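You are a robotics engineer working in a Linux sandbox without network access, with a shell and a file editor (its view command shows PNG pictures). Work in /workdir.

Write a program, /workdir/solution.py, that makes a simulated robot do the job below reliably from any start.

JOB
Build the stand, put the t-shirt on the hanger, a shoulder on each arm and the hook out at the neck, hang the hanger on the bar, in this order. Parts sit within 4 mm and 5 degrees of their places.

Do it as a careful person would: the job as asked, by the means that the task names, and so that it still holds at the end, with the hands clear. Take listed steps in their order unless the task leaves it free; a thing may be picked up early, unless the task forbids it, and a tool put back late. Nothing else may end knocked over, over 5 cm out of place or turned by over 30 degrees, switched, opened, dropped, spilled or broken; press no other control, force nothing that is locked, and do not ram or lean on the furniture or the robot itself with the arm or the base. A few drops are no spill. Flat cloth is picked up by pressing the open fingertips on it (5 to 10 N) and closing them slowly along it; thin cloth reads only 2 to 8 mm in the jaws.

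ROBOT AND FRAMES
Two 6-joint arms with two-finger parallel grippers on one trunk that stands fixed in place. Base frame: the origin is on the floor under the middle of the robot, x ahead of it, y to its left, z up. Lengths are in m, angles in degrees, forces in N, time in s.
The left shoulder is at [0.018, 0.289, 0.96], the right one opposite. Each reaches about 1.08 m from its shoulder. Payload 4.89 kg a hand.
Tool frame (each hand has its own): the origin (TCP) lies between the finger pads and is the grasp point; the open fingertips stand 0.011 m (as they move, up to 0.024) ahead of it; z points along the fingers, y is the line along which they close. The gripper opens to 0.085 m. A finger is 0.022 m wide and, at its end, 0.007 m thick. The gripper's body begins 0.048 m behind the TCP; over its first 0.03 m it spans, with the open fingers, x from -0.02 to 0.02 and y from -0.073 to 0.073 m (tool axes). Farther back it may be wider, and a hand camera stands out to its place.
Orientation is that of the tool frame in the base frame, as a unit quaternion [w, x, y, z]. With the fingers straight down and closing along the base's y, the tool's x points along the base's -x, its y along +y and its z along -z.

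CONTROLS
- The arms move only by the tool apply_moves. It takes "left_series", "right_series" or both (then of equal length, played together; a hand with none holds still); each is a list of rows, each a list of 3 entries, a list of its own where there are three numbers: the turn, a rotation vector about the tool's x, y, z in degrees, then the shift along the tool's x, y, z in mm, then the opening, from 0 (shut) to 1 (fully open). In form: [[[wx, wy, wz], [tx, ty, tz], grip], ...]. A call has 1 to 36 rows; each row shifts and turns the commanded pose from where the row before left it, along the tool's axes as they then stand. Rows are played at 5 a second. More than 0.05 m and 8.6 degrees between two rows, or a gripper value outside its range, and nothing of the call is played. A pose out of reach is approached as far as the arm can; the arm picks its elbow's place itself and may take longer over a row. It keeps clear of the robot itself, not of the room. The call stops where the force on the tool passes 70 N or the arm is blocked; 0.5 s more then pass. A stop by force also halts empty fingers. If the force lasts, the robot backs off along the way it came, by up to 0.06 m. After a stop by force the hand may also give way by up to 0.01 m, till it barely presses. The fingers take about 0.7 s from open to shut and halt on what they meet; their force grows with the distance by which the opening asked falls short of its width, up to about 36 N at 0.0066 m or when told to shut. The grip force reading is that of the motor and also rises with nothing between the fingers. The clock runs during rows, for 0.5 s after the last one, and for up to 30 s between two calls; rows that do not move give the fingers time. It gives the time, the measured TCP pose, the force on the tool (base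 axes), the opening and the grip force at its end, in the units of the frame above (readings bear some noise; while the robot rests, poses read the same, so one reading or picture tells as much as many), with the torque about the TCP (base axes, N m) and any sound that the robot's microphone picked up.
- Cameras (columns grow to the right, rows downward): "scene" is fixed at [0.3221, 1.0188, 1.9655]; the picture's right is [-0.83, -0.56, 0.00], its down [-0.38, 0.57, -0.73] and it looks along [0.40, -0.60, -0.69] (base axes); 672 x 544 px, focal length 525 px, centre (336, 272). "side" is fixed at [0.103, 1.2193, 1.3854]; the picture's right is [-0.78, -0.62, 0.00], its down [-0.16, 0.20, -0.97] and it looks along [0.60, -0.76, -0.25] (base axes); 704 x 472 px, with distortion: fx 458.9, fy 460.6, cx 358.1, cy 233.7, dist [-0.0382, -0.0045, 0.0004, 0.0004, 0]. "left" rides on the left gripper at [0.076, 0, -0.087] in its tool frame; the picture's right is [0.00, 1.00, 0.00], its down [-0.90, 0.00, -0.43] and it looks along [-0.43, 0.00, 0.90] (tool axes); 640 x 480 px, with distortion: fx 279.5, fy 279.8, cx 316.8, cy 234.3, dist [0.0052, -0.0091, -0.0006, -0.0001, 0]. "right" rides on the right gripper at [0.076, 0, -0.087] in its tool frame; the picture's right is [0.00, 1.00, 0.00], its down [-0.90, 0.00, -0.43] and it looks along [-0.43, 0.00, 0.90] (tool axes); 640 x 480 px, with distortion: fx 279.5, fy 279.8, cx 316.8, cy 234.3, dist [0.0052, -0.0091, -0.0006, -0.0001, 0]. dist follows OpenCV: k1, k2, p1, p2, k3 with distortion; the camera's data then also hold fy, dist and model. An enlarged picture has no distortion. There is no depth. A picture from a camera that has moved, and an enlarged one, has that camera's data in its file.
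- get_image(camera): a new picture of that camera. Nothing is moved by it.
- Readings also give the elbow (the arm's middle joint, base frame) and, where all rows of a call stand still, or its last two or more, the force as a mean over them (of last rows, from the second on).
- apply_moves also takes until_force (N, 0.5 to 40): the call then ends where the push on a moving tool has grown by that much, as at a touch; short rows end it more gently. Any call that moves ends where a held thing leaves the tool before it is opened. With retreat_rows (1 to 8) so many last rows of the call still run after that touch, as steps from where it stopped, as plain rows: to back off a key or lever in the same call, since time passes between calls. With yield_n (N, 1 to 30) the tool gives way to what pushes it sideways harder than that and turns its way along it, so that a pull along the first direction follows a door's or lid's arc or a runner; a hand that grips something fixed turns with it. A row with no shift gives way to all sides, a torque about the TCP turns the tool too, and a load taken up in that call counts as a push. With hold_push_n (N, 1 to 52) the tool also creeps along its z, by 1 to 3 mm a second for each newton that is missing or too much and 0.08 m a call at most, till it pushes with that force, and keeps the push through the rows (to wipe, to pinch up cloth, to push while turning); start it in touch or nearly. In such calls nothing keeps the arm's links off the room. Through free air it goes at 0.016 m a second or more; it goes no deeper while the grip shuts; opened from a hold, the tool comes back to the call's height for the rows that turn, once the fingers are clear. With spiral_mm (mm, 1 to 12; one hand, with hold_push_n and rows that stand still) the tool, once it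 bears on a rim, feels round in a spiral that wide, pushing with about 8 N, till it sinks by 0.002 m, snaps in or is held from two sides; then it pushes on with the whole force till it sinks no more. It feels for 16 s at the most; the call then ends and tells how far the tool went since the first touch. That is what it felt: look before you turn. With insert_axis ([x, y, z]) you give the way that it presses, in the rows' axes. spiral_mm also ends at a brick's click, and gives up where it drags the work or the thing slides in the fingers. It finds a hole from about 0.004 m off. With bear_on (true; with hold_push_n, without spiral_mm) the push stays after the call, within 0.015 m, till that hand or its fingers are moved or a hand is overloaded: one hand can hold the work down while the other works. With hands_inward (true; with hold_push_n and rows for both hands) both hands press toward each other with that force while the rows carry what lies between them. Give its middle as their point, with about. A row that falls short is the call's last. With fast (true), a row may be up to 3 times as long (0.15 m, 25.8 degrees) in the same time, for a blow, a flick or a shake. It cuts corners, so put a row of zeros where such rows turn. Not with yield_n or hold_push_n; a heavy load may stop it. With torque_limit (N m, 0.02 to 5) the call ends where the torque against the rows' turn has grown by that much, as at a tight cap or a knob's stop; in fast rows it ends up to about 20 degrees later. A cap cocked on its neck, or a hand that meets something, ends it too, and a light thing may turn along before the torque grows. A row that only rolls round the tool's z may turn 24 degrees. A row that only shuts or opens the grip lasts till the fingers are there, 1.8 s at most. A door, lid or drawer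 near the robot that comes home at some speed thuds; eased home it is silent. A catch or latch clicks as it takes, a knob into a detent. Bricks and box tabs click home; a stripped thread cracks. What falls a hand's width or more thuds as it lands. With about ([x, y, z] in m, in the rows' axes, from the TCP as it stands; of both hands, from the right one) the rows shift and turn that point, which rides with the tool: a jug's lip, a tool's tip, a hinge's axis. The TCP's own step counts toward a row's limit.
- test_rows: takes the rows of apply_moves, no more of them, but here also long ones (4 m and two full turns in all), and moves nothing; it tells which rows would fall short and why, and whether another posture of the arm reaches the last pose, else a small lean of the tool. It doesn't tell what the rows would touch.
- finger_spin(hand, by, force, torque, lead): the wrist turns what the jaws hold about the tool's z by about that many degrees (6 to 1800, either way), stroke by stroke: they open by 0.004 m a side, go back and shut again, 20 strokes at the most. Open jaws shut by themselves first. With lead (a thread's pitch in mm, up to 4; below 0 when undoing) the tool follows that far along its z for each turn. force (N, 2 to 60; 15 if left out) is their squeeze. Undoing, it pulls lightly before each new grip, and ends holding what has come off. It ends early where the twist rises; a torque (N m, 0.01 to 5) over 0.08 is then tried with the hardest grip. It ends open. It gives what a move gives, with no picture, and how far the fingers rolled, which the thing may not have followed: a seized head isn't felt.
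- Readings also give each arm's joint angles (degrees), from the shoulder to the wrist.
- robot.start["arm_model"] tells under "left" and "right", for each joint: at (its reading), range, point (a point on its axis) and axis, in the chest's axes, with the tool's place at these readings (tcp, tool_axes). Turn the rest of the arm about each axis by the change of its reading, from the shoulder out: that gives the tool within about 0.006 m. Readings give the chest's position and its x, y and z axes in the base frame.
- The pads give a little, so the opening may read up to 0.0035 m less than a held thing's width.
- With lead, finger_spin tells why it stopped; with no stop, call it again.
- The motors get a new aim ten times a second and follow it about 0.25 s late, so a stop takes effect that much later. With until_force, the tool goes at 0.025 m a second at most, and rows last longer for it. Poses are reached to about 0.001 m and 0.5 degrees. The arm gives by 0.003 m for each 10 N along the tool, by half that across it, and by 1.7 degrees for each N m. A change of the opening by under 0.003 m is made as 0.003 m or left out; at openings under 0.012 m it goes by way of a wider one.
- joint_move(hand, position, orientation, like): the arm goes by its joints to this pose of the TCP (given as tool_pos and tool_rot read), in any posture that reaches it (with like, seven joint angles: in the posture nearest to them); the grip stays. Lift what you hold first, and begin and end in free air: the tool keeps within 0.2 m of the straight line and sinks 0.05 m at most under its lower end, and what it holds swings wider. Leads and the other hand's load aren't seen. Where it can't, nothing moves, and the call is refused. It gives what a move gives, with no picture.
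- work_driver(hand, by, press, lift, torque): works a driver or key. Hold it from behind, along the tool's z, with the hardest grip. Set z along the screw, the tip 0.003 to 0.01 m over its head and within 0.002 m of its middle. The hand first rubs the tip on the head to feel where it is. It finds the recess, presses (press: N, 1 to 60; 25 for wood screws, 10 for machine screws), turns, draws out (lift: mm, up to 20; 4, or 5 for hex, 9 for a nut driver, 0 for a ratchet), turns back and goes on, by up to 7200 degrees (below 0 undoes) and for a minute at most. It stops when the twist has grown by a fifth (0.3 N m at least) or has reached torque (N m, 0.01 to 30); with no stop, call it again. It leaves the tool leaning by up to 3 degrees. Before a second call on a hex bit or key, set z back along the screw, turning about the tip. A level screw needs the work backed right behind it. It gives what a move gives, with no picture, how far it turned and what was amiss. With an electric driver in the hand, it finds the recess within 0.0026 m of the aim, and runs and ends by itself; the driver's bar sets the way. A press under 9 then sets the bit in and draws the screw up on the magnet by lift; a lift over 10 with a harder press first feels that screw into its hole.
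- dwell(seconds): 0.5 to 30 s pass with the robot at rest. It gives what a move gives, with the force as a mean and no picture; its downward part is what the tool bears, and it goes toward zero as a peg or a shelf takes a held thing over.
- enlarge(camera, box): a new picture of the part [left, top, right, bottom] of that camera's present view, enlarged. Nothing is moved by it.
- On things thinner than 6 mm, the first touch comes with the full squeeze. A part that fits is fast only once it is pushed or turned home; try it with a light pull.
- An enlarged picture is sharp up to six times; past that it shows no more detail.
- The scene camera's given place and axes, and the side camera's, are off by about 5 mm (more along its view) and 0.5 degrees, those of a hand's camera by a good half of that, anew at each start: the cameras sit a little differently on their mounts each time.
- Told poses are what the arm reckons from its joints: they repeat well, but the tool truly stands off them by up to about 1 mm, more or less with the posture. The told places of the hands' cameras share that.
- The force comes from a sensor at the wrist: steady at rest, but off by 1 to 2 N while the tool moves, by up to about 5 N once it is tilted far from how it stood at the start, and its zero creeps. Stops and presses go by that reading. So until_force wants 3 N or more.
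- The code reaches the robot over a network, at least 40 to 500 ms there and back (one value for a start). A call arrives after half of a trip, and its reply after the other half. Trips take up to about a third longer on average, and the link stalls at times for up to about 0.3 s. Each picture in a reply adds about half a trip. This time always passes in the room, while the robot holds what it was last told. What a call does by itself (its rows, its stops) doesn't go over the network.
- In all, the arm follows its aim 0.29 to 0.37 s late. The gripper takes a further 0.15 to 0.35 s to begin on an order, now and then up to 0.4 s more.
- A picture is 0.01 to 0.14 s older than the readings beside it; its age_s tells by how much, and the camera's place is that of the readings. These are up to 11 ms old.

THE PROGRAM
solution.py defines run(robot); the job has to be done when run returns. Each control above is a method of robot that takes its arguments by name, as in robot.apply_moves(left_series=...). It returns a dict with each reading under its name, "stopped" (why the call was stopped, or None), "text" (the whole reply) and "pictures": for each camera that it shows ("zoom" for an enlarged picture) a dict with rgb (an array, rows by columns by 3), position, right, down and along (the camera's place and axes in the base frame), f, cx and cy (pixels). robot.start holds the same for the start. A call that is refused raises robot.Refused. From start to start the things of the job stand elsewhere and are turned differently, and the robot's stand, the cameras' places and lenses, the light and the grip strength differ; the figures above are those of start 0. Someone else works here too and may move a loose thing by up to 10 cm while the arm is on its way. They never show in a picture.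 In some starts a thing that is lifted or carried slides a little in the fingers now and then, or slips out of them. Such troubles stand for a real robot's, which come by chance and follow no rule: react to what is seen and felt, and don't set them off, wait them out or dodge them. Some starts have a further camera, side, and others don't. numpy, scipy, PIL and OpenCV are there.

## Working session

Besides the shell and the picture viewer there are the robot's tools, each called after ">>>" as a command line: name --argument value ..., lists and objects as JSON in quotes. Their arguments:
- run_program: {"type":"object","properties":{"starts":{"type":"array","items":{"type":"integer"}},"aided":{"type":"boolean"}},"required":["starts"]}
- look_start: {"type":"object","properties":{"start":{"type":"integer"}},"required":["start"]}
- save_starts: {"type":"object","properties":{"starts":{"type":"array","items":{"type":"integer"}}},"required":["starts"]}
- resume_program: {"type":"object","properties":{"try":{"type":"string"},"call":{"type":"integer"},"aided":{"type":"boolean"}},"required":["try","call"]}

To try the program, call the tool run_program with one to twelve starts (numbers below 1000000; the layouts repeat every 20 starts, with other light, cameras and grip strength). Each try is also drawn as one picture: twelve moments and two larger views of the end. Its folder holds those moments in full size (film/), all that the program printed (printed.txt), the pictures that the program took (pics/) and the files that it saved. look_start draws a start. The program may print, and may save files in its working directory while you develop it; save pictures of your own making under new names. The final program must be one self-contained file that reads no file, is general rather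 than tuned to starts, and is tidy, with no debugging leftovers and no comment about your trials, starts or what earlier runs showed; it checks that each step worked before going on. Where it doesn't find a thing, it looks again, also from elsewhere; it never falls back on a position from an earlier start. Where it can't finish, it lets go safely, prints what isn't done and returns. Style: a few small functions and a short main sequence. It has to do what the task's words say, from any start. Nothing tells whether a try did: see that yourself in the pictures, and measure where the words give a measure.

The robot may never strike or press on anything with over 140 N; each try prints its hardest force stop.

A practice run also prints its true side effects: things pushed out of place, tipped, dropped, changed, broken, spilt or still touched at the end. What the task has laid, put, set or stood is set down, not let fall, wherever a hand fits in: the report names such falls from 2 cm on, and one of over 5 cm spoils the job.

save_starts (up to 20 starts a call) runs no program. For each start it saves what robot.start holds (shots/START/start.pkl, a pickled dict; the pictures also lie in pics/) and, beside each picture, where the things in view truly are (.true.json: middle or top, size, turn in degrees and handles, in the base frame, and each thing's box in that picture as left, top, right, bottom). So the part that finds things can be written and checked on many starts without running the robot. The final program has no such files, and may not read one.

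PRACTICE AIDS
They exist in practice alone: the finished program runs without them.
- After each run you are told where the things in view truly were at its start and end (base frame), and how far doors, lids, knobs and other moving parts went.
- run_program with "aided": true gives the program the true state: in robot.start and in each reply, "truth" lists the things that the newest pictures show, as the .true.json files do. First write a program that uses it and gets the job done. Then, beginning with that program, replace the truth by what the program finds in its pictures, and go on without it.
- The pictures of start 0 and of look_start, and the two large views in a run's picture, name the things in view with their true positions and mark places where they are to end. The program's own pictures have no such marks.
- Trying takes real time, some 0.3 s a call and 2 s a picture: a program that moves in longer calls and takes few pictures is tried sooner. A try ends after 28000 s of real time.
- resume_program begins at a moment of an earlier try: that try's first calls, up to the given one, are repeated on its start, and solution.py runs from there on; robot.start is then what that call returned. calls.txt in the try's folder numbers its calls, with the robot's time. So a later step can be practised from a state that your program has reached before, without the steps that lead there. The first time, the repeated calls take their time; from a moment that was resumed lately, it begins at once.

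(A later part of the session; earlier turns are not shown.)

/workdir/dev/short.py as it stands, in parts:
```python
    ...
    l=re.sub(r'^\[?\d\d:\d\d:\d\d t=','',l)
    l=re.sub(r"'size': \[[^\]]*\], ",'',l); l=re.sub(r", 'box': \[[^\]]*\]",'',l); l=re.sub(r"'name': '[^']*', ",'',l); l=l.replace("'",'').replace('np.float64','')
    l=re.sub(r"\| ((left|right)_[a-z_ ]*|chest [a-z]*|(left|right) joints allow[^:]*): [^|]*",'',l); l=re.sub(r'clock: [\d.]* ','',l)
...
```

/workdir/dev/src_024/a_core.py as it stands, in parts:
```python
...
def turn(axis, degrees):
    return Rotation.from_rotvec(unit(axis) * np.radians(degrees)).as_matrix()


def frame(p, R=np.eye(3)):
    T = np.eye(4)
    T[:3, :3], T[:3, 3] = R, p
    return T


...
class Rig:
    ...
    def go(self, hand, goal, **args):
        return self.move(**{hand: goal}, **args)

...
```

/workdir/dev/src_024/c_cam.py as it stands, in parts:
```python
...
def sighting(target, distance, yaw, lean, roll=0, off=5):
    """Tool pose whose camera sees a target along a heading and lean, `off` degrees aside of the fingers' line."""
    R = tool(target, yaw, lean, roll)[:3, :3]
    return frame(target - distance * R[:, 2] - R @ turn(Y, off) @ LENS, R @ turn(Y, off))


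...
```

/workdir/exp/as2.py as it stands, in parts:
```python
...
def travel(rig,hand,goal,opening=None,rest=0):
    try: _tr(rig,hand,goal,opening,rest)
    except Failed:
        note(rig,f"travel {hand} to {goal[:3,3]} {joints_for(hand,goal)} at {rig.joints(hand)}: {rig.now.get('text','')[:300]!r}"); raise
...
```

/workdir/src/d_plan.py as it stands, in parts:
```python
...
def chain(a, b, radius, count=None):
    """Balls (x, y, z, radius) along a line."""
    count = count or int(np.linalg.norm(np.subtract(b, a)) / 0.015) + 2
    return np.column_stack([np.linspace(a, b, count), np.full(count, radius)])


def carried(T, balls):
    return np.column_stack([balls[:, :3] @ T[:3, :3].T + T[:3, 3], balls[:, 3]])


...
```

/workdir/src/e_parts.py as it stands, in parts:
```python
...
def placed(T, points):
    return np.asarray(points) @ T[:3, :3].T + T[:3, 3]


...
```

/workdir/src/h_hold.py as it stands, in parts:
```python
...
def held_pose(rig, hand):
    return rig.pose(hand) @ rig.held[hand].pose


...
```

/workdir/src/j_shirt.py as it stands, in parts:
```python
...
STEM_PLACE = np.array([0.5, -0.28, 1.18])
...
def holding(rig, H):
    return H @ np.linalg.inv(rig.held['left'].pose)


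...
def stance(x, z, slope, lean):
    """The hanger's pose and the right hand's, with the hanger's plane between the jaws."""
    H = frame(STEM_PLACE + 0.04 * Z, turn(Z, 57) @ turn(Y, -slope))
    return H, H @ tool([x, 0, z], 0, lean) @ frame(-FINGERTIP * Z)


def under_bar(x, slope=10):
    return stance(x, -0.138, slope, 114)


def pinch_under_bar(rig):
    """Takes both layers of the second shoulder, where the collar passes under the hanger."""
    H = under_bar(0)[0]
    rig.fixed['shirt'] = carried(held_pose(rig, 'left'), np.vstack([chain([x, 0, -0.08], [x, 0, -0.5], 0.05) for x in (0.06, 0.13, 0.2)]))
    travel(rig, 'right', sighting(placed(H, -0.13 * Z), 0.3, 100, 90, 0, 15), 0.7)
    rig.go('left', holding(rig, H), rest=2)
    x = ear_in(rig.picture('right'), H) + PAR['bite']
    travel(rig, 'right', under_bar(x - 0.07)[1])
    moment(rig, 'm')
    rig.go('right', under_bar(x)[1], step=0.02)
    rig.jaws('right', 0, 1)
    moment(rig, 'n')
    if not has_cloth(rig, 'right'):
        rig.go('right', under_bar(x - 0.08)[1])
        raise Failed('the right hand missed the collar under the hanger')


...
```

```bash
cd /workdir && python3 - <<'E'
def rep(f,a,b):
    s=open(f).read(); assert a in s,a; open(f,'w').write(s.replace(a,b))
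f='src/j_shirt.py'
rep(f,"    H = frame(STEM_PLACE + 0.04 * Z, turn(Z, 57) @ turn(Y, -slope))\n","    place = [0.53, -0.08, 1.28] + np.clip((lean + slope - 50) / 55, 0, 1) * np.array([0.03, 0.18, 0.18])\n    H = frame(place, turn(Z, 48) @ turn(Y, -slope))\n")
rep(f,"""def under_bar(x, slope=10):
    return stance(x, -0.138, slope, 114)""","""def under_bar(x):
    return stance(x, -0.138, 5, 114)""")
rep(f,"""    rig.fixed['shirt'] = carried(held_pose(rig, 'left'), np.vstack([chain([x, 0, -0.08], [x, 0, -0.5], 0.05) for x in (0.06, 0.13, 0.2)]))
    travel(rig, 'right', sighting(placed(H, -0.13 * Z), 0.3, 100, 90, 0, 15), 0.7)
    rig.go('left', holding(rig, H), rest=2)
""","""    rig.go('left', holding(rig, H))
    rig.fixed['shirt'] = carried(H, np.vstack([chain([x, 0, -0.08], [x, 0, -0.5], 0.05) for x in (0.06, 0.13, 0.2)]))
    travel(rig, 'right', sighting(placed(H, -0.13 * Z), 0.3, 88, 90, 0, 15), 0.7)
""")
E
./build.sh exp/dev.py exp/as2.py exp/sh15.py; timeout 500 python3 dev/fake.py 1 2 5 10 11 12 13 16 18 | sed 's/np.float64//g' | cut -c1-500
```

```text
1 ok 145.3 calls 63 cpu 2 haL-0/104 CLOSE 92.9 ((0.016), 'left', 1, 4) CLOSE 98.6 ((0.009), 'left', 1, 3) CLOSE 100.1 ((0.009), 'right', 1, 0) 
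2 ok 142.1 calls 63 cpu 2 haL-2/116 CLOSE 89.9 ((0.016), 'left', 1, 4) CLOSE 95.6 ((0.009), 'left', 1, 3) CLOSE 97.1 ((0.009), 'right', 1, 0) CLOSE 108.8 ((-0.006), 'right', 1, 2) CLOSE 110.3 ((-0.006), 'right', 1, 0) CLOSE 111.2 ((0.015), 'left', 1, 0) 
5 ok 144.5 calls 63 cpu 2 haL0/98 CLOSE 92.1 ((0.016), 'left', 1, 4) CLOSE 97.8 ((0.009), 'left', 1, 3) CLOSE 99.3 ((0.009), 'right', 1, 0) 
10 ok 150.4 calls 64 cpu 2 haL-0/104 CLOSE 98.0 ((0.016), 'left', 1, 4) CLOSE 103.7 ((0.009), 'left', 1, 3) CLOSE 105.2 ((0.009), 'right', 1, 0) 
11 ok 143.5 calls 63 cpu 2 haL0/98 CLOSE 90.1 ((0.016), 'left', 1, 6) CLOSE 96.2 ((0.009), 'left', 1, 3) CLOSE 97.7 ((0.009), 'right', 1, 0) 
12 ok 160.9 calls 65 cpu 2 haL-1/107 CLOSE 107.5 ((0.016), 'left', 1, 6) CLOSE 113.6 ((0.009), 'left', 1, 3) CLOSE 115.1 ((0.009), 'right', 1, 0) CLOSE 126.8 ((0.014), 'right', 1, 2) CLOSE 128.3 ((0.014), 'right', 1, 0) 
13 ok 154.4 calls 64 cpu 2 haL-0/104 CLOSE 100.6 ((0.016), 'left', 1, 7) CLOSE 107.1 ((0.009), 'left', 1, 3) CLOSE 108.6 ((0.009), 'right', 1, 0) 
16 ok 145.5 calls 63 cpu 1 haL0/98 CLOSE 92.1 ((0.016), 'left', 1, 7) CLOSE 98.6 ((0.009), 'left', 1, 3) CLOSE 100.1 ((0.009), 'right', 1, 0) 
18 ok 145.3 calls 63 cpu 2 haL0/98 CLOSE 69.5 ((0.015), 'left', 0, 0) CLOSE 91.7 ((0.016), 'left', 1, 7) CLOSE 98.2 ((0.009), 'left', 1, 3) CLOSE 99.7 ((0.009), 'right', 1, 0) 
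```

```bash
cd /workdir && sed -i 's/0.3, 88, 90, 0, 15), 0.7)/0.3, 88, 90, 0, 15), 0.6)/' src/j_shirt.py && ./build.sh exp/as0.py && timeout 500 python3 dev/fake.py 0 4 6 | cut -c1-300; ./build.sh exp/dev.py exp/as2.py exp/sh15.py
```

```text
0 ok 656.5 calls 263 cpu 4 tuL167/60 v60^10/20^10 tuR127/60 v-60^10/-10^10 joL60/40 v-9^39/60^-12 joR60/40 v22^39/-60^-12 tuR127/60 tuL187/60 v60^-12/40^38 tuR127/60 v-60^-12/-40^38 hoR27/20 hoL4/90 v20^12/70^-12 hoL27/20 hoR4/90 v-30^12/-70^-12 heR49/15 heL15/90 v-9^-26/60^-12 heL49/15 heR15/90 v22
4 ok 684.4 calls 280 cpu 4 tuR127/60 tuL187/60 v60^10/10^10 tuR127/60 v-60^10/-10^10 joL60/40 v-11^39/60^-12 joR60/40 v18^39/-60^-12 tuR127/60 tuL187/60 v60^-12/40^38 tuR127/60 v-60^-12/-40^38 hoL27/20 RELAY hoR27/20 hoL4/90 v26^12/70^-12 hoL27/20 hoR4/90 v-24^12/-70^-12 heR49/15 heL15/90 v-11^-26/6
6 ok 672.6 calls 270 cpu 4 tuR127/60 tuL187/60 v60^10/10^10 tuR127/60 v-60^10/-20^10 joL60/40 v-18^39/60^-12 joR60/40 v10^39/-60^-12 tuR127/60 tuL187/60 v60^-12/40^38 tuR127/60 v-60^-12/-40^38 hoR25/0 hoL4/90 v30^12/70^-12 hoL27/20 hoR4/90 v-20^12/-70^-12 heR49/15 heL15/90 v-18^-26/60^-12 heL49/15 h
```

>>> run_program --starts '[1,2,5,10,11,12,13,16,18,20,24,26]' --aided true

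```text
start 1: the program ran to its end; ended at 176 s after 89 calls; force stops 0; side effects: cr hanger is still touched; cr top is still touched; picture: runs/025_start1/film.png
truly, at the start (base frame, m): rail base middle [0.846, -0.191, 0.751], turned -90.0 degrees; steel tube middle [0.82, -0.505, 0.746], turned -100.0 degrees; steel tube middle [0.805, -0.588, 0.746], turned -100.0 degrees; tube joiner middle [0.551, -0.188, 0.758], turned -159.0 degrees; side hook middle [0.736, 0.078, 0.731], turned 166.0 degrees; post head middle [0.603, -0.012, 0.756], turned -25.0 degrees; steel tube middle [0.812, -0.547, 0.746], turned -100.0 degrees; steel tube middle [0.797, -0.629, 0.746], turned -100.0 degrees; tube joiner middle [0.631, -0.283, 0.758], turned 46.0 degrees; side hook middle [0.606, -0.069, 0.731], turned -164.0 degrees; post head middle [0.571, -0.258, 0.756], turned 177.0 degrees; top bar middle [0.79, -0.671, 0.746], turned -10.0 degrees; end knob middle [0.754, 0.193, 0.732], turned -142.0 degrees; end knob middle [0.625, -0.143, 0.732], turned 176.0 degrees; t-shirt middle [0.629, 0.29, 0.755], its own corners (two of the hem, then the upper outer ends) [[0.596, 0.273, 0.734], [0.562, 0.302, 0.721], [0.607, 0.245, 0.721], [0.542, 0.357, 0.721]], the middle of its top edge [0.671, 0.305, 0.722], 15% lying open; hanger middle [0.984, 0.307, 0.742], turned -97.0 degrees
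truly, at the end (base frame, m): rail base middle [0.846, -0.191, 0.751], turned -90.0 degrees; steel tube middle [0.82, -0.505, 0.746], turned -100.0 degrees; steel tube middle [0.805, -0.588, 0.746], turned -100.0 degrees; tube joiner middle [0.602, -0.19, 0.732], turned -96.0 degrees; side hook middle [0.736, 0.078, 0.731], turned 166.0 degrees; post head middle [0.596, -0.056, 0.732], turned 34.0 degrees; steel tube middle [0.812, -0.547, 0.746], turned -100.0 degrees; steel tube middle [0.797, -0.629, 0.746], turned -100.0 degrees; tube joiner middle [0.631, -0.283, 0.758], turned 46.0 degrees; side hook middle [0.605, -0.079, 0.731], turned -170.0 degrees; post head middle [0.614, -0.246, 0.732], turned 110.0 degrees; top bar middle [0.79, -0.671, 0.746], turned -10.0 degrees; end knob middle [0.751, 0.196, 0.732], turned 148.0 degrees; end knob middle [0.669, -0.091, 0.732], turned -135.0 degrees; t-shirt middle [0.531, -0.219, 1.042], its own corners (two of the hem, then the upper outer ends) [[0.446, -0.253, 0.875], [0.475, -0.262, 0.851], [0.502, -0.224, 0.98], [0.638, -0.187, 1.043]], the middle of its top edge [0.584, -0.221, 1.072], 12% lying open; hanger middle [0.503, -0.283, 1.16], turned -145.0 degrees

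start 2: the program crashed; ended at 161 s after 73 calls; force stops 0; side effects: cr hanger is still touched; cr top is still touched; picture: runs/025_start2/film.png
truly, at the start (base frame, m): rail base middle [0.882, -0.073, 0.751], turned -90.0 degrees; steel tube middle [0.805, -0.381, 0.746], turned -87.0 degrees; steel tube middle [0.809, -0.465, 0.746], turned -87.0 degrees; tube joiner middle [0.645, 0.21, 0.758], turned -97.0 degrees; side hook middle [0.748, 0.222, 0.731], turned 15.0 degrees; post head middle [0.697, -0.27, 0.756], turned 82.0 degrees; steel tube middle [0.807, -0.423, 0.746], turned -87.0 degrees; steel tube middle [0.811, -0.507, 0.746], turned -87.0 degrees; tube joiner middle [0.678, -0.11, 0.758], turned -131.0 degrees; side hook middle [0.686, -0.001, 0.731], turned -130.0 degrees; post head middle [0.703, -0.16, 0.756], turned 147.0 degrees; top bar middle [0.814, -0.548, 0.746], turned 3.0 degrees; end knob middle [0.597, 0.116, 0.732], turned -60.0 degrees; end knob middle [0.824, 0.264, 0.732], turned 96.0 degrees; t-shirt middle [0.729, 0.39, 0.755], its own corners (two of the hem, then the upper outer ends) [[0.696, 0.373, 0.734], [0.662, 0.402, 0.721], [0.707, 0.345, 0.721], [0.642, 0.457, 0.721]], the middle of its top edge [0.771, 0.405, 0.722], 15% lying open; hanger middle [1.046, 0.401, 0.742], turned -88.0 degrees
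truly, at the end (base frame, m): rail base middle [0.882, -0.073, 0.751], turned -90.0 degrees; steel tube middle [0.805, -0.381, 0.746], turned -87.0 degrees; steel tube middle [0.809, -0.465, 0.746], turned -87.0 degrees; tube joiner middle [0.645, 0.21, 0.758], turned -97.0 degrees; side hook middle [0.748, 0.222, 0.731], turned 15.0 degrees; post head middle [0.697, -0.27, 0.756], turned 82.0 degrees; steel tube middle [0.807, -0.423, 0.746], turned -87.0 degrees; steel tube middle [0.811, -0.507, 0.746], turned -87.0 degrees; tube joiner middle [0.721, -0.088, 0.733], turned -68.0 degrees; side hook middle [0.685, -0.004, 0.731], turned -126.0 degrees; post head middle [0.703, -0.16, 0.756], turned 147.0 degrees; top bar middle [0.814, -0.548, 0.746], turned 3.0 degrees; end knob middle [0.597, 0.116, 0.732], turned -60.0 degrees; end knob middle [0.819, 0.265, 0.732], turned 166.0 degrees; t-shirt middle [0.714, -0.121, 0.951], its own corners (two of the hem, then the upper outer ends) [[0.645, -0.095, 0.722], [0.614, -0.106, 0.722], [0.701, -0.21, 0.915], [0.775, -0.096, 1.001]], the middle of its top edge [0.736, -0.14, 1.215], 12% lying open; hanger middle [0.515, -0.28, 1.156], turned -146.0 degrees
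Traceback (most recent call last):
  File "solution.py", line 1875, in run
    try: shirt_test(rig,n,built)
         ~~~~~~~~~~^^^^^^^^^^^^^
  File "solution.py", line 1861, in shirt_test
    again(rig,lambda:thread(rig),[dict(skew=-25 if PAR['skew']>-10 else 10,tilt=40)],back)
    ~~~~~^^^^^^^^^^^^^^^^^^^^^^^^^^^^^^^^^^^^^^^^^^^^^^^^^^^^^^^^^^^^^^^^^^^^^^^^^^^^^^^^^
  File "solution.py", line 1834, in again
    try: step(); break
         ~~~~^^
  File "solution.py", line 1861, in <lambda>
    again(rig,lambda:thread(rig),[dict(skew=-25 if PAR['skew']>-10 else 10,tilt=40)],back)
                     ~~~~~~^^^^^
  File "solution.py", line 1578, in thread
    measure_hanger(rig, 'left', 12)
    ~~~~~~~~~~~~~~^^^^^^^^^^^^^^^^^
  File "solution.py", line 1817, in measure_hanger
    a=rig.held['left'].pose; _mh(rig,camera,play); D=np.linalg.inv(a)@rig.held['left'].pose
                             ~~~^^^^^^^^^^^^^^^^^
  File "solution.py", line 1553, in measure_hanger
    score, P = edge_fit(rig.picture(camera), P, SOLIDS['hanger'], [0.002 * x, 0.005 * z], [play * y])
               ~~~~~~~~^^^^^^^^^^^^^^^^^^^^^^^^^^^^^^^^^^^^^^^^^^^^^^^^^^^^^^^^^^^^^^^^^^^^^^^^^^^^^^
  File "solution.py", line 1705, in edge_fit
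    pics=[pic]; s,R=_ef(pic,T,solids,shifts,turns,trust); rig=RIG[0]; COUNT[0]+=1
                    ~~~^^^^^^^^^^^^^^^^^^^^^^^^^^^^^^^^^
  File "solution.py", line 735, in edge_fit
    step = next(s for s in np.arange(3, 999, 0.5) if np.prod(2 * (spans // s) + 1) < 9000)
StopIteration

start 5: the program ran to its end; ended at 181 s after 89 calls; force stops 0; side effects: cr hanger is still touched; cr top is still touched; picture: runs/025_start5/film.png
truly, at the start (base frame, m): rail base middle [0.908, -0.017, 0.751], turned -83.0 degrees; steel tube middle [0.872, -0.32, 0.746], turned -98.0 degrees; steel tube middle [0.861, -0.403, 0.746], turned -98.0 degrees; tube joiner middle [0.694, 0.034, 0.758], turned 9.0 degrees; side hook middle [0.615, 0.236, 0.731], turned -180.0 degrees; post head middle [0.614, -0.2, 0.756], turned 49.0 degrees; steel tube middle [0.867, -0.361, 0.746], turned -98.0 degrees; steel tube middle [0.856, -0.444, 0.746], turned -98.0 degrees; tube joiner middle [0.613, -0.261, 0.758], turned -115.0 degrees; side hook middle [0.623, 0.055, 0.731], turned -76.0 degrees; post head middle [0.714, -0.09, 0.756], turned 58.0 degrees; top bar middle [0.85, -0.486, 0.746], turned -8.0 degrees; end knob middle [0.699, -0.149, 0.732], turned -68.0 degrees; end knob middle [0.773, 0.318, 0.732], turned 126.0 degrees; t-shirt middle [0.679, 0.44, 0.755], its own corners (two of the hem, then the upper outer ends) [[0.646, 0.423, 0.734], [0.612, 0.452, 0.721], [0.657, 0.395, 0.721], [0.592, 0.507, 0.721]], the middle of its top edge [0.721, 0.455, 0.722], 15% lying open; hanger middle [0.959, 0.437, 0.742], turned -82.0 degrees
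truly, at the end (base frame, m): rail base middle [0.908, -0.017, 0.751], turned -83.0 degrees; steel tube middle [0.872, -0.32, 0.746], turned -98.0 degrees; steel tube middle [0.861, -0.403, 0.746], turned -98.0 degrees; tube joiner middle [0.694, 0.034, 0.758], turned 9.0 degrees; side hook middle [0.615, 0.236, 0.731], turned -180.0 degrees; post head middle [0.66, -0.189, 0.732], turned 109.0 degrees; steel tube middle [0.867, -0.361, 0.746], turned -98.0 degrees; steel tube middle [0.856, -0.444, 0.746], turned -98.0 degrees; tube joiner middle [0.613, -0.261, 0.758], turned -115.0 degrees; side hook middle [0.603, -0.02, 0.731], turned -109.0 degrees; post head middle [0.719, -0.087, 0.756], turned 55.0 degrees; top bar middle [0.85, -0.486, 0.746], turned -8.0 degrees; end knob middle [0.715, -0.144, 0.732], turned 13.0 degrees; end knob middle [0.768, 0.316, 0.732], turned -164.0 degrees; t-shirt middle [0.531, -0.224, 1.016], its own corners (two of the hem, then the upper outer ends) [[0.506, -0.262, 0.821], [0.445, -0.217, 0.812], [0.607, -0.24, 0.989], [0.47, -0.199, 1.039]], the middle of its top edge [0.557, -0.238, 1.107], 10% lying open; hanger middle [0.499, -0.282, 1.158], turned -146.0 degrees

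start 10: the program ran to its end; ended at 166 s after 88 calls; force stops 0; side effects: cr hanger is still touched; cr top is still touched; picture: runs/025_start10/film.png
truly, at the start (base frame, m): rail base middle [0.913, -0.038, 0.751], turned -94.0 degrees; steel tube middle [0.789, -0.389, 0.746], turned -86.0 degrees; steel tube middle [0.796, -0.473, 0.746], turned -86.0 degrees; tube joiner middle [0.566, -0.222, 0.758], turned -100.0 degrees; side hook middle [0.654, 0.189, 0.731], turned 110.0 degrees; post head middle [0.604, -0.005, 0.756], turned -42.0 degrees; steel tube middle [0.792, -0.431, 0.746], turned -86.0 degrees; steel tube middle [0.799, -0.515, 0.746], turned -86.0 degrees; tube joiner middle [0.672, -0.149, 0.758], turned 15.0 degrees; side hook middle [0.722, 0.036, 0.731], turned -66.0 degrees; post head middle [0.649, -0.308, 0.756], turned 75.0 degrees; top bar middle [0.802, -0.556, 0.746], turned 4.0 degrees; end knob middle [0.735, 0.206, 0.732], turned 78.0 degrees; end knob middle [0.621, 0.059, 0.732], turned -176.0 degrees; t-shirt middle [0.679, 0.39, 0.755], its own corners (two of the hem, then the upper outer ends) [[0.646, 0.373, 0.734], [0.612, 0.402, 0.721], [0.657, 0.345, 0.721], [0.592, 0.457, 0.721]], the middle of its top edge [0.721, 0.405, 0.722], 15% lying open; hanger middle [0.997, 0.413, 0.742], turned -96.0 degrees
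truly, at the end (base frame, m): rail base middle [0.913, -0.038, 0.751], turned -94.0 degrees; steel tube middle [0.789, -0.389, 0.746], turned -86.0 degrees; steel tube middle [0.796, -0.473, 0.746], turned -86.0 degrees; tube joiner middle [0.615, -0.211, 0.732], turned -78.0 degrees; side hook middle [0.654, 0.189, 0.731], turned 110.0 degrees; post head middle [0.604, -0.005, 0.756], turned -42.0 degrees; steel tube middle [0.792, -0.431, 0.746], turned -86.0 degrees; steel tube middle [0.799, -0.515, 0.746], turned -86.0 degrees; tube joiner middle [0.719, -0.117, 0.732], turned -55.0 degrees; side hook middle [0.722, 0.036, 0.731], turned -66.0 degrees; post head middle [0.649, -0.308, 0.756], turned 75.0 degrees; top bar middle [0.802, -0.556, 0.746], turned 4.0 degrees; end knob middle [0.735, 0.206, 0.732], turned 78.0 degrees; end knob middle [0.62, 0.055, 0.732], turned -106.0 degrees; t-shirt middle [0.559, -0.214, 1.031], its own corners (two of the hem, then the upper outer ends) [[0.512, -0.256, 0.838], [0.535, -0.302, 0.827], [0.604, -0.2, 1.002], [0.467, -0.19, 1.026]], the middle of its top edge [0.562, -0.225, 1.104], 13% lying open; hanger middle [0.5, -0.281, 1.157], turned -145.0 degrees

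start 11: the program ran to its end; ended at 160 s after 89 calls; force stops 0; side effects: cr hanger is still touched; cr top is still touched; picture: runs/025_start11/film.png
truly, at the start (base frame, m): rail base middle [0.901, -0.022, 0.751], turned -84.0 degrees; steel tube middle [0.722, -0.319, 0.746], turned -95.0 degrees; steel tube middle [0.714, -0.403, 0.746], turned -95.0 degrees; tube joiner middle [0.579, -0.046, 0.758], turned 108.0 degrees; side hook middle [0.661, 0.289, 0.731], turned -171.0 degrees; post head middle [0.693, 0.211, 0.756], turned 38.0 degrees; steel tube middle [0.718, -0.361, 0.746], turned -95.0 degrees; steel tube middle [0.71, -0.445, 0.746], turned -95.0 degrees; tube joiner middle [0.602, -0.229, 0.758], turned 92.0 degrees; side hook middle [0.688, 0.061, 0.731], turned 152.0 degrees; post head middle [0.602, 0.065, 0.756], turned 39.0 degrees; top bar middle [0.706, -0.486, 0.746], turned -5.0 degrees; end knob middle [0.708, -0.043, 0.732], turned -41.0 degrees; end knob middle [0.599, -0.147, 0.732], turned -152.0 degrees; t-shirt middle [0.679, 0.44, 0.755], its own corners (two of the hem, then the upper outer ends) [[0.646, 0.423, 0.734], [0.612, 0.452, 0.721], [0.657, 0.395, 0.721], [0.592, 0.507, 0.721]], the middle of its top edge [0.721, 0.455, 0.722], 15% lying open; hanger middle [0.92, 0.479, 0.742], turned -98.0 degrees
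truly, at the end (base frame, m): rail base middle [0.901, -0.022, 0.751], turned -84.0 degrees; steel tube middle [0.722, -0.319, 0.746], turned -95.0 degrees; steel tube middle [0.714, -0.403, 0.746], turned -95.0 degrees; tube joiner middle [0.574, -0.107, 0.732], turned 177.0 degrees; side hook middle [0.661, 0.289, 0.731], turned -171.0 degrees; post head middle [0.693, 0.211, 0.756], turned 38.0 degrees; steel tube middle [0.718, -0.361, 0.746], turned -95.0 degrees; steel tube middle [0.71, -0.445, 0.746], turned -95.0 degrees; tube joiner middle [0.602, -0.229, 0.758], turned 92.0 degrees; side hook middle [0.677, 0.042, 0.731], turned -154.0 degrees; post head middle [0.574, -0.016, 0.732], turned -154.0 degrees; top bar middle [0.706, -0.486, 0.746], turned -5.0 degrees; end knob middle [0.704, -0.052, 0.732], turned -117.0 degrees; end knob middle [0.604, -0.16, 0.732], turned -72.0 degrees; t-shirt middle [0.585, -0.219, 1.003], its own corners (two of the hem, then the upper outer ends) [[0.615, -0.135, 0.779], [0.62, -0.139, 0.736], [0.55, -0.329, 0.909], [0.502, -0.271, 1.067]], the middle of its top edge [0.56, -0.285, 1.213], 12% lying open; hanger middle [0.5, -0.278, 1.153], turned -145.0 degrees

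start 12: the program ran to its end; ended at 186 s after 91 calls; force stops 0; side effects: cr hanger is still touched; cr top is still touched; picture: runs/025_start12/film.png
truly, at the start (base frame, m): rail base middle [0.888, 0.003, 0.751], turned -86.0 degrees; steel tube middle [0.799, -0.341, 0.746], turned -98.0 degrees; steel tube middle [0.787, -0.424, 0.746], turned -98.0 degrees; tube joiner middle [0.667, -0.083, 0.758], turned 2.0 degrees; side hook middle [0.581, 0.193, 0.731], turned 139.0 degrees; post head middle [0.707, 0.103, 0.756], turned -75.0 degrees; steel tube middle [0.793, -0.382, 0.746], turned -98.0 degrees; steel tube middle [0.78, -0.465, 0.746], turned -98.0 degrees; tube joiner middle [0.575, -0.275, 0.758], turned 94.0 degrees; side hook middle [0.624, 0.071, 0.731], turned -159.0 degrees; post head middle [0.625, -0.149, 0.756], turned -9.0 degrees; top bar middle [0.774, -0.507, 0.746], turned -8.0 degrees; end knob middle [0.726, 0.284, 0.732], turned -157.0 degrees; end knob middle [0.705, 0.003, 0.732], turned -31.0 degrees; t-shirt middle [0.679, 0.44, 0.755], its own corners (two of the hem, then the upper outer ends) [[0.646, 0.423, 0.734], [0.612, 0.452, 0.721], [0.657, 0.395, 0.721], [0.592, 0.507, 0.721]], the middle of its top edge [0.721, 0.455, 0.722], 15% lying open; hanger middle [1.012, 0.449, 0.742], turned -88.0 degrees
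truly, at the end (base frame, m): rail base middle [0.888, 0.003, 0.751], turned -86.0 degrees; steel tube middle [0.799, -0.341, 0.746], turned -98.0 degrees; steel tube middle [0.787, -0.424, 0.746], turned -98.0 degrees; tube joiner middle [0.717, -0.062, 0.732], turned -66.0 degrees; side hook middle [0.586, 0.194, 0.731], turned 146.0 degrees; post head middle [0.68, 0.084, 0.732], turned -52.0 degrees; steel tube middle [0.793, -0.382, 0.746], turned -98.0 degrees; steel tube middle [0.78, -0.465, 0.746], turned -98.0 degrees; tube joiner middle [0.575, -0.275, 0.758], turned 94.0 degrees; side hook middle [0.613, 0.054, 0.731], turned -108.0 degrees; post head middle [0.633, -0.106, 0.732], turned -18.0 degrees; top bar middle [0.774, -0.507, 0.746], turned -8.0 degrees; end knob middle [0.726, 0.284, 0.732], turned -157.0 degrees; end knob middle [0.705, 0.003, 0.732], turned -31.0 degrees; t-shirt middle [0.579, -0.217, 1.008], its own corners (two of the hem, then the upper outer ends) [[0.488, -0.202, 0.767], [0.693, -0.127, 0.748], [0.564, -0.304, 0.909], [0.526, -0.224, 1.073]], the middle of its top edge [0.557, -0.282, 1.219], 12% lying open; hanger middle [0.502, -0.279, 1.156], turned -145.0 degrees

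start 13: the program ran to its end; ended at 149 s after 92 calls; force stops 0; side effects: cr knob1 on the floor; cr hanger is still touched; picture: runs/025_start13/film.png
truly, at the start (base frame, m): rail base middle [0.927, -0.067, 0.751], turned -91.0 degrees; steel tube middle [0.936, -0.385, 0.746], turned -106.0 degrees; steel tube middle [0.913, -0.466, 0.746], turned -106.0 degrees; tube joiner middle [0.685, -0.362, 0.758], turned -106.0 degrees; side hook middle [0.693, 0.154, 0.731], turned 17.0 degrees; post head middle [0.763, 0.026, 0.756], turned 8.0 degrees; steel tube middle [0.925, -0.425, 0.746], turned -106.0 degrees; steel tube middle [0.902, -0.506, 0.746], turned -106.0 degrees; tube joiner middle [0.672, -0.178, 0.758], turned -143.0 degrees; side hook middle [0.675, -0.056, 0.731], turned -11.0 degrees; post head middle [0.659, -0.288, 0.756], turned 102.0 degrees; top bar middle [0.89, -0.546, 0.746], turned -16.0 degrees; end knob middle [0.594, -0.068, 0.732], turned 83.0 degrees; end knob middle [0.696, -0.113, 0.732], turned 77.0 degrees; t-shirt middle [0.729, 0.39, 0.755], its own corners (two of the hem, then the upper outer ends) [[0.696, 0.373, 0.734], [0.662, 0.402, 0.721], [0.707, 0.345, 0.721], [0.642, 0.457, 0.721]], the middle of its top edge [0.771, 0.405, 0.722], 15% lying open; hanger middle [0.999, 0.378, 0.742], turned -78.0 degrees
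truly, at the end (base frame, m): rail base middle [0.927, -0.067, 0.751], turned -91.0 degrees; steel tube middle [0.936, -0.385, 0.746], turned -106.0 degrees; steel tube middle [0.913, -0.466, 0.746], turned -106.0 degrees; tube joiner middle [0.685, -0.362, 0.758], turned -106.0 degrees; side hook middle [0.693, 0.153, 0.731], turned 15.0 degrees; post head middle [0.763, 0.026, 0.756], turned 8.0 degrees; steel tube middle [0.925, -0.425, 0.746], turned -106.0 degrees; steel tube middle [0.902, -0.506, 0.746], turned -106.0 degrees; tube joiner middle [0.672, -0.178, 0.758], turned -143.0 degrees; side hook middle [0.671, -0.063, 0.731], turned 9.0 degrees; post head middle [0.659, -0.288, 0.756], turned 102.0 degrees; top bar middle [0.89, -0.546, 0.746], turned -16.0 degrees; end knob middle [0.748, -0.266, 0.012], turned 12.0 degrees; end knob middle [0.702, -0.114, 0.732], turned 3.0 degrees; t-shirt middle [0.706, 0.24, 0.754], its own corners (two of the hem, then the upper outer ends) [[0.68, 0.249, 0.721], [0.687, 0.314, 0.722], [0.774, 0.246, 0.726], [0.602, 0.233, 0.722]], the middle of its top edge [0.731, 0.237, 0.803], 14% lying open; hanger middle [0.565, 0.102, 1.436], turned -130.0 degrees

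start 16: the program ran to its end; ended at 155 s after 72 calls; force stops 0; side effects: cr hanger is still touched; picture: runs/025_start16/film.png
truly, at the start (base frame, m): rail base middle [0.915, 0.01, 0.751], turned -88.0 degrees; steel tube middle [0.781, -0.299, 0.746], turned -99.0 degrees; steel tube middle [0.768, -0.382, 0.746], turned -99.0 degrees; tube joiner middle [0.606, -0.146, 0.758], turned -57.0 degrees; side hook middle [0.582, 0.128, 0.731], turned -69.0 degrees; post head middle [0.633, 0.003, 0.756], turned -35.0 degrees; steel tube middle [0.774, -0.34, 0.746], turned -99.0 degrees; steel tube middle [0.761, -0.423, 0.746], turned -99.0 degrees; tube joiner middle [0.713, -0.148, 0.758], turned -42.0 degrees; side hook middle [0.704, 0.043, 0.731], turned 68.0 degrees; post head middle [0.673, -0.062, 0.756], turned -80.0 degrees; top bar middle [0.755, -0.465, 0.746], turned -9.0 degrees; end knob middle [0.742, 0.278, 0.732], turned 118.0 degrees; end knob middle [0.713, 0.193, 0.732], turned -64.0 degrees; t-shirt middle [0.679, 0.44, 0.755], its own corners (two of the hem, then the upper outer ends) [[0.646, 0.423, 0.734], [0.612, 0.452, 0.721], [0.657, 0.395, 0.721], [0.592, 0.507, 0.721]], the middle of its top edge [0.721, 0.455, 0.722], 15% lying open; hanger middle [0.967, 0.482, 0.742], turned -101.0 degrees
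truly, at the end (base frame, m): rail base middle [0.915, 0.01, 0.751], turned -88.0 degrees; steel tube middle [0.781, -0.299, 0.746], turned -99.0 degrees; steel tube middle [0.768, -0.382, 0.746], turned -99.0 degrees; tube joiner middle [0.556, -0.168, 0.732], turned -80.0 degrees; side hook middle [0.581, 0.128, 0.731], turned -71.0 degrees; post head middle [0.612, -0.041, 0.732], turned -33.0 degrees; steel tube middle [0.774, -0.34, 0.746], turned -99.0 degrees; steel tube middle [0.761, -0.423, 0.746], turned -99.0 degrees; tube joiner middle [0.754, -0.128, 0.732], turned -64.0 degrees; side hook middle [0.708, 0.047, 0.731], turned 67.0 degrees; post head middle [0.678, -0.015, 0.733], turned -8.0 degrees; top bar middle [0.755, -0.465, 0.746], turned -9.0 degrees; end knob middle [0.747, 0.277, 0.733], turned -1.0 degrees; end knob middle [0.71, 0.191, 0.732], turned -134.0 degrees; t-shirt middle [0.701, 0.207, 0.753], its own corners (two of the hem, then the upper outer ends) [[0.668, 0.161, 0.721], [0.701, 0.255, 0.725], [0.734, 0.27, 0.733], [0.602, 0.22, 0.724]], the middle of its top edge [0.749, 0.31, 0.775], 15% lying open; hanger middle [0.564, 0.101, 1.438], turned -134.0 degrees

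start 18: the program ran to its end; ended at 129 s after 70 calls; force stops 0; side effects: cr hanger is still touched; picture: runs/025_start18/film.png
truly, at the start (base frame, m): rail base middle [0.916, -0.052, 0.751], turned -87.0 degrees; steel tube middle [0.789, -0.367, 0.746], turned -96.0 degrees; steel tube middle [0.78, -0.45, 0.746], turned -96.0 degrees; tube joiner middle [0.712, -0.055, 0.758], turned -129.0 degrees; side hook middle [0.759, 0.232, 0.731], turned 14.0 degrees; post head middle [0.613, 0.11, 0.756], turned -83.0 degrees; steel tube middle [0.785, -0.409, 0.746], turned -96.0 degrees; steel tube middle [0.776, -0.492, 0.746], turned -96.0 degrees; tube joiner middle [0.631, -0.099, 0.758], turned 137.0 degrees; side hook middle [0.673, 0.032, 0.731], turned 139.0 degrees; post head middle [0.584, 0.174, 0.756], turned -172.0 degrees; top bar middle [0.771, -0.534, 0.746], turned -6.0 degrees; end knob middle [0.577, 0.289, 0.732], turned -178.0 degrees; end knob middle [0.637, -0.158, 0.732], turned -29.0 degrees; t-shirt middle [0.679, 0.39, 0.755], its own corners (two of the hem, then the upper outer ends) [[0.646, 0.373, 0.734], [0.612, 0.402, 0.721], [0.657, 0.345, 0.721], [0.592, 0.457, 0.721]], the middle of its top edge [0.721, 0.405, 0.722], 15% lying open; hanger middle [0.956, 0.388, 0.742], turned -81.0 degrees
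truly, at the end (base frame, m): rail base middle [0.916, -0.052, 0.751], turned -87.0 degrees; steel tube middle [0.789, -0.367, 0.746], turned -96.0 degrees; steel tube middle [0.78, -0.45, 0.746], turned -96.0 degrees; tube joiner middle [0.712, -0.055, 0.758], turned -129.0 degrees; side hook middle [0.761, 0.233, 0.731], turned 15.0 degrees; post head middle [0.526, -0.099, 0.732], turned 43.0 degrees; steel tube middle [0.785, -0.409, 0.746], turned -96.0 degrees; steel tube middle [0.776, -0.492, 0.746], turned -96.0 degrees; tube joiner middle [0.604, -0.138, 0.732], turned 155.0 degrees; side hook middle [0.669, 0.024, 0.731], turned 148.0 degrees; post head middle [0.582, 0.109, 0.732], turned -175.0 degrees; top bar middle [0.771, -0.534, 0.746], turned -6.0 degrees; end knob middle [0.577, 0.283, 0.732], turned -103.0 degrees; end knob middle [0.629, -0.228, 0.732], turned 79.0 degrees; t-shirt middle [0.711, 0.23, 0.749], its own corners (two of the hem, then the upper outer ends) [[0.701, 0.246, 0.721], [0.6, 0.208, 0.722], [0.685, 0.118, 0.721], [0.748, 0.305, 0.721]], the middle of its top edge [0.72, 0.244, 0.804], 19% lying open; hanger middle [0.563, 0.101, 1.436], turned -130.0 degrees

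start 20: the program ran to its end; ended at 542 s after 257 calls; force stops 0; side effects: cr hook2 is still touched; picture: runs/025_start20/film.png
truly, at the start (base frame, m): rail base middle [0.857, 0.092, 0.751], turned -95.0 degrees; steel tube middle [0.738, -0.258, 0.746], turned -75.0 degrees; steel tube middle [0.761, -0.339, 0.746], turned -75.0 degrees; tube joiner middle [0.641, -0.144, 0.758], turned 121.0 degrees; side hook middle [0.751, 0.409, 0.731], turned 107.0 degrees; post head middle [0.58, 0.334, 0.756], turned -23.0 degrees; steel tube middle [0.75, -0.299, 0.746], turned -75.0 degrees; steel tube middle [0.772, -0.38, 0.746], turned -75.0 degrees; tube joiner middle [0.595, -0.09, 0.758], turned 6.0 degrees; side hook middle [0.598, 0.137, 0.731], turned -121.0 degrees; post head middle [0.575, 0.261, 0.756], turned 61.0 degrees; top bar middle [0.783, -0.42, 0.746], turned 15.0 degrees; end knob middle [0.626, 0.056, 0.732], turned 62.0 degrees; end knob middle [0.639, 0.269, 0.732], turned 76.0 degrees; t-shirt middle [0.629, 0.54, 0.755], its own corners (two of the hem, then the upper outer ends) [[0.596, 0.523, 0.734], [0.562, 0.552, 0.721], [0.607, 0.495, 0.721], [0.542, 0.607, 0.721]], the middle of its top edge [0.671, 0.555, 0.722], 15% lying open; hanger middle [0.955, 0.56, 0.742], turned -83.0 degrees
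truly, at the end (base frame, m): rail base middle [0.857, 0.092, 0.751], turned -95.0 degrees; steel tube middle [0.876, 0.291, 0.899], turned 92.0 degrees; steel tube middle [0.876, 0.291, 1.24], turned -13.0 degrees; tube joiner middle [0.838, -0.107, 1.07], turned 118.0 degrees; side hook middle [0.751, 0.409, 0.731], turned 107.0 degrees; post head middle [0.58, 0.334, 0.756], turned -23.0 degrees; steel tube middle [0.837, -0.107, 0.899], turned -83.0 degrees; steel tube middle [0.838, -0.107, 1.24], turned -79.0 degrees; tube joiner middle [0.876, 0.291, 1.07], turned 40.0 degrees; side hook middle [0.492, 0.492, 1.116], turned 2.0 degrees; post head middle [0.575, 0.261, 0.756], turned 61.0 degrees; top bar middle [0.782, -0.419, 0.746], turned 15.0 degrees; end knob middle [0.626, 0.056, 0.732], turned 62.0 degrees; end knob middle [0.639, 0.269, 0.732], turned 76.0 degrees; t-shirt middle [0.629, 0.54, 0.755], its own corners (two of the hem, then the upper outer ends) [[0.596, 0.523, 0.734], [0.562, 0.552, 0.721], [0.607, 0.495, 0.721], [0.542, 0.607, 0.721]], the middle of its top edge [0.671, 0.555, 0.722], 15% lying open; hanger middle [0.955, 0.56, 0.742], turned -83.0 degrees

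start 24: the program crashed; ended at 913 s after 367 calls; force stops 6, the hardest at 108 N; side effects: cr knob1 is still touched; cr bar is still touched; picture: runs/025_start24/film.png
truly, at the start (base frame, m): rail base middle [0.903, 0.053, 0.751], turned -89.0 degrees; steel tube middle [0.798, -0.306, 0.746], turned -73.0 degrees; steel tube middle [0.823, -0.387, 0.746], turned -73.0 degrees; tube joiner middle [0.692, 0.142, 0.758], turned -144.0 degrees; side hook middle [0.766, 0.363, 0.731], turned -19.0 degrees; post head middle [0.738, 0.077, 0.756], turned 136.0 degrees; steel tube middle [0.811, -0.346, 0.746], turned -73.0 degrees; steel tube middle [0.835, -0.427, 0.746], turned -73.0 degrees; tube joiner middle [0.628, -0.214, 0.758], turned 175.0 degrees; side hook middle [0.702, 0.224, 0.731], turned -145.0 degrees; post head middle [0.597, 0.065, 0.756], turned -86.0 degrees; top bar middle [0.847, -0.467, 0.746], turned 17.0 degrees; end knob middle [0.613, 0.303, 0.732], turned -159.0 degrees; end knob middle [0.607, 0.23, 0.732], turned 34.0 degrees; t-shirt middle [0.679, 0.49, 0.755], its own corners (two of the hem, then the upper outer ends) [[0.646, 0.473, 0.734], [0.612, 0.502, 0.721], [0.657, 0.445, 0.721], [0.592, 0.557, 0.721]], the middle of its top edge [0.721, 0.505, 0.722], 15% lying open; hanger middle [1.018, 0.514, 0.742], turned -68.0 degrees
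truly, at the end (base frame, m): rail base middle [0.822, -0.001, 0.763], turned -96.0 degrees; steel tube middle [0.822, 0.201, 0.911], turned -18.0 degrees; steel tube middle [0.757, 0.214, 1.244], turned -18.0 degrees; tube joiner middle [0.798, 0.205, 1.079], turned -141.0 degrees; side hook middle [0.731, -0.198, 1.115], turned -163.0 degrees; post head middle [0.694, -0.177, 1.412], turned 107.0 degrees; steel tube middle [0.783, -0.197, 0.911], turned -86.0 degrees; steel tube middle [0.728, -0.185, 1.247], turned -85.0 degrees; tube joiner middle [0.761, -0.194, 1.08], turned 173.0 degrees; side hook middle [0.765, 0.215, 1.12], turned 162.0 degrees; post head middle [0.714, 0.223, 1.407], turned -79.0 degrees; top bar middle [0.7, 0.024, 1.425], turned 87.0 degrees; end knob middle [0.703, 0.225, 1.445], turned 144.0 degrees; end knob middle [0.607, 0.23, 0.732], turned 34.0 degrees; t-shirt middle [0.679, 0.49, 0.754], its own corners (two of the hem, then the upper outer ends) [[0.646, 0.473, 0.734], [0.612, 0.502, 0.721], [0.657, 0.445, 0.721], [0.592, 0.557, 0.721]], the middle of its top edge [0.721, 0.505, 0.722], 15% lying open; hanger middle [1.018, 0.514, 0.742], turned -68.0 degrees
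Traceback (most recent call last):
  File "solution.py", line 1873, in run
    assembly_test(rig)
    ~~~~~~~~~~~~~^^^^^
  File "solution.py", line 1766, in assembly_test
    for h in HANDS: park(rig,h)
                    ~~~~^^^^^^^
  File "solution.py", line 456, in park
    travel(rig, hand, home)
    ~~~~~~^^^^^^^^^^^^^^^^^
  File "solution.py", line 1752, in travel
    try: _tr(rig,hand,goal,opening,rest)
         ~~~^^^^^^^^^^^^^^^^^^^^^^^^^^^^
  File "solution.py", line 448, in travel
    raise Failed(f'the {hand} hand did not get there: {stop}')
<run_path>.Failed: the left hand did not get there: stopped in row 4 (left hand): the force on the tool passed its limit at 108 N (the readings are from after the stop); the commanded pose is now the measured one

start 26: the program ran to its end; ended at 340 s after 143 calls; force stops 0; side effects: cr tube2 is still touched; picture: runs/025_start26/film.png
truly, at the start (base frame, m): rail base middle [0.947, -0.068, 0.751], turned -85.0 degrees; steel tube middle [0.824, -0.35, 0.746], turned -92.0 degrees; steel tube middle [0.82, -0.433, 0.746], turned -92.0 degrees; tube joiner middle [0.763, -0.196, 0.758], turned 134.0 degrees; side hook middle [0.676, 0.257, 0.731], turned -161.0 degrees; post head middle [0.666, -0.204, 0.756], turned 33.0 degrees; steel tube middle [0.822, -0.391, 0.746], turned -92.0 degrees; steel tube middle [0.819, -0.475, 0.746], turned -92.0 degrees; tube joiner middle [0.695, -0.109, 0.758], turned 95.0 degrees; side hook middle [0.73, 0.014, 0.731], turned -164.0 degrees; post head middle [0.61, 0.024, 0.756], turned 55.0 degrees; top bar middle [0.817, -0.517, 0.746], turned -2.0 degrees; end knob middle [0.83, 0.294, 0.732], turned 112.0 degrees; end knob middle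 [0.679, 0.164, 0.732], turned -95.0 degrees; t-shirt middle [0.729, 0.39, 0.755], its own corners (two of the hem, then the upper outer ends) [[0.696, 0.373, 0.734], [0.662, 0.402, 0.721], [0.707, 0.345, 0.721], [0.642, 0.457, 0.721]], the middle of its top edge [0.771, 0.405, 0.722], 15% lying open; hanger middle [1.007, 0.406, 0.742], turned -90.0 degrees
truly, at the end (base frame, m): rail base middle [0.947, -0.068, 0.751], turned -85.0 degrees; steel tube middle [0.929, 0.131, 0.899], turned -32.0 degrees; steel tube middle [0.82, -0.43, 0.746], turned -92.0 degrees; tube joiner middle [0.763, -0.196, 0.758], turned 134.0 degrees; side hook middle [0.676, 0.257, 0.731], turned -161.0 degrees; post head middle [0.666, -0.204, 0.756], turned 33.0 degrees; steel tube middle [0.528, -0.5, 1.148], turned -99.0 degrees; steel tube middle [0.818, -0.472, 0.746], turned -92.0 degrees; tube joiner middle [0.695, -0.109, 0.758], turned 95.0 degrees; side hook middle [0.73, 0.014, 0.731], turned -164.0 degrees; post head middle [0.61, 0.024, 0.756], turned 55.0 degrees; top bar middle [0.817, -0.514, 0.746], turned -2.0 degrees; end knob middle [0.83, 0.294, 0.732], turned 112.0 degrees; end knob middle [0.679, 0.164, 0.732], turned -95.0 degrees; t-shirt middle [0.729, 0.39, 0.755], its own corners (two of the hem, then the upper outer ends) [[0.696, 0.373, 0.734], [0.662, 0.402, 0.721], [0.707, 0.345, 0.721], [0.642, 0.457, 0.721]], the middle of its top edge [0.771, 0.405, 0.722], 15% lying open; hanger middle [1.007, 0.406, 0.742], turned -90.0 degrees
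```

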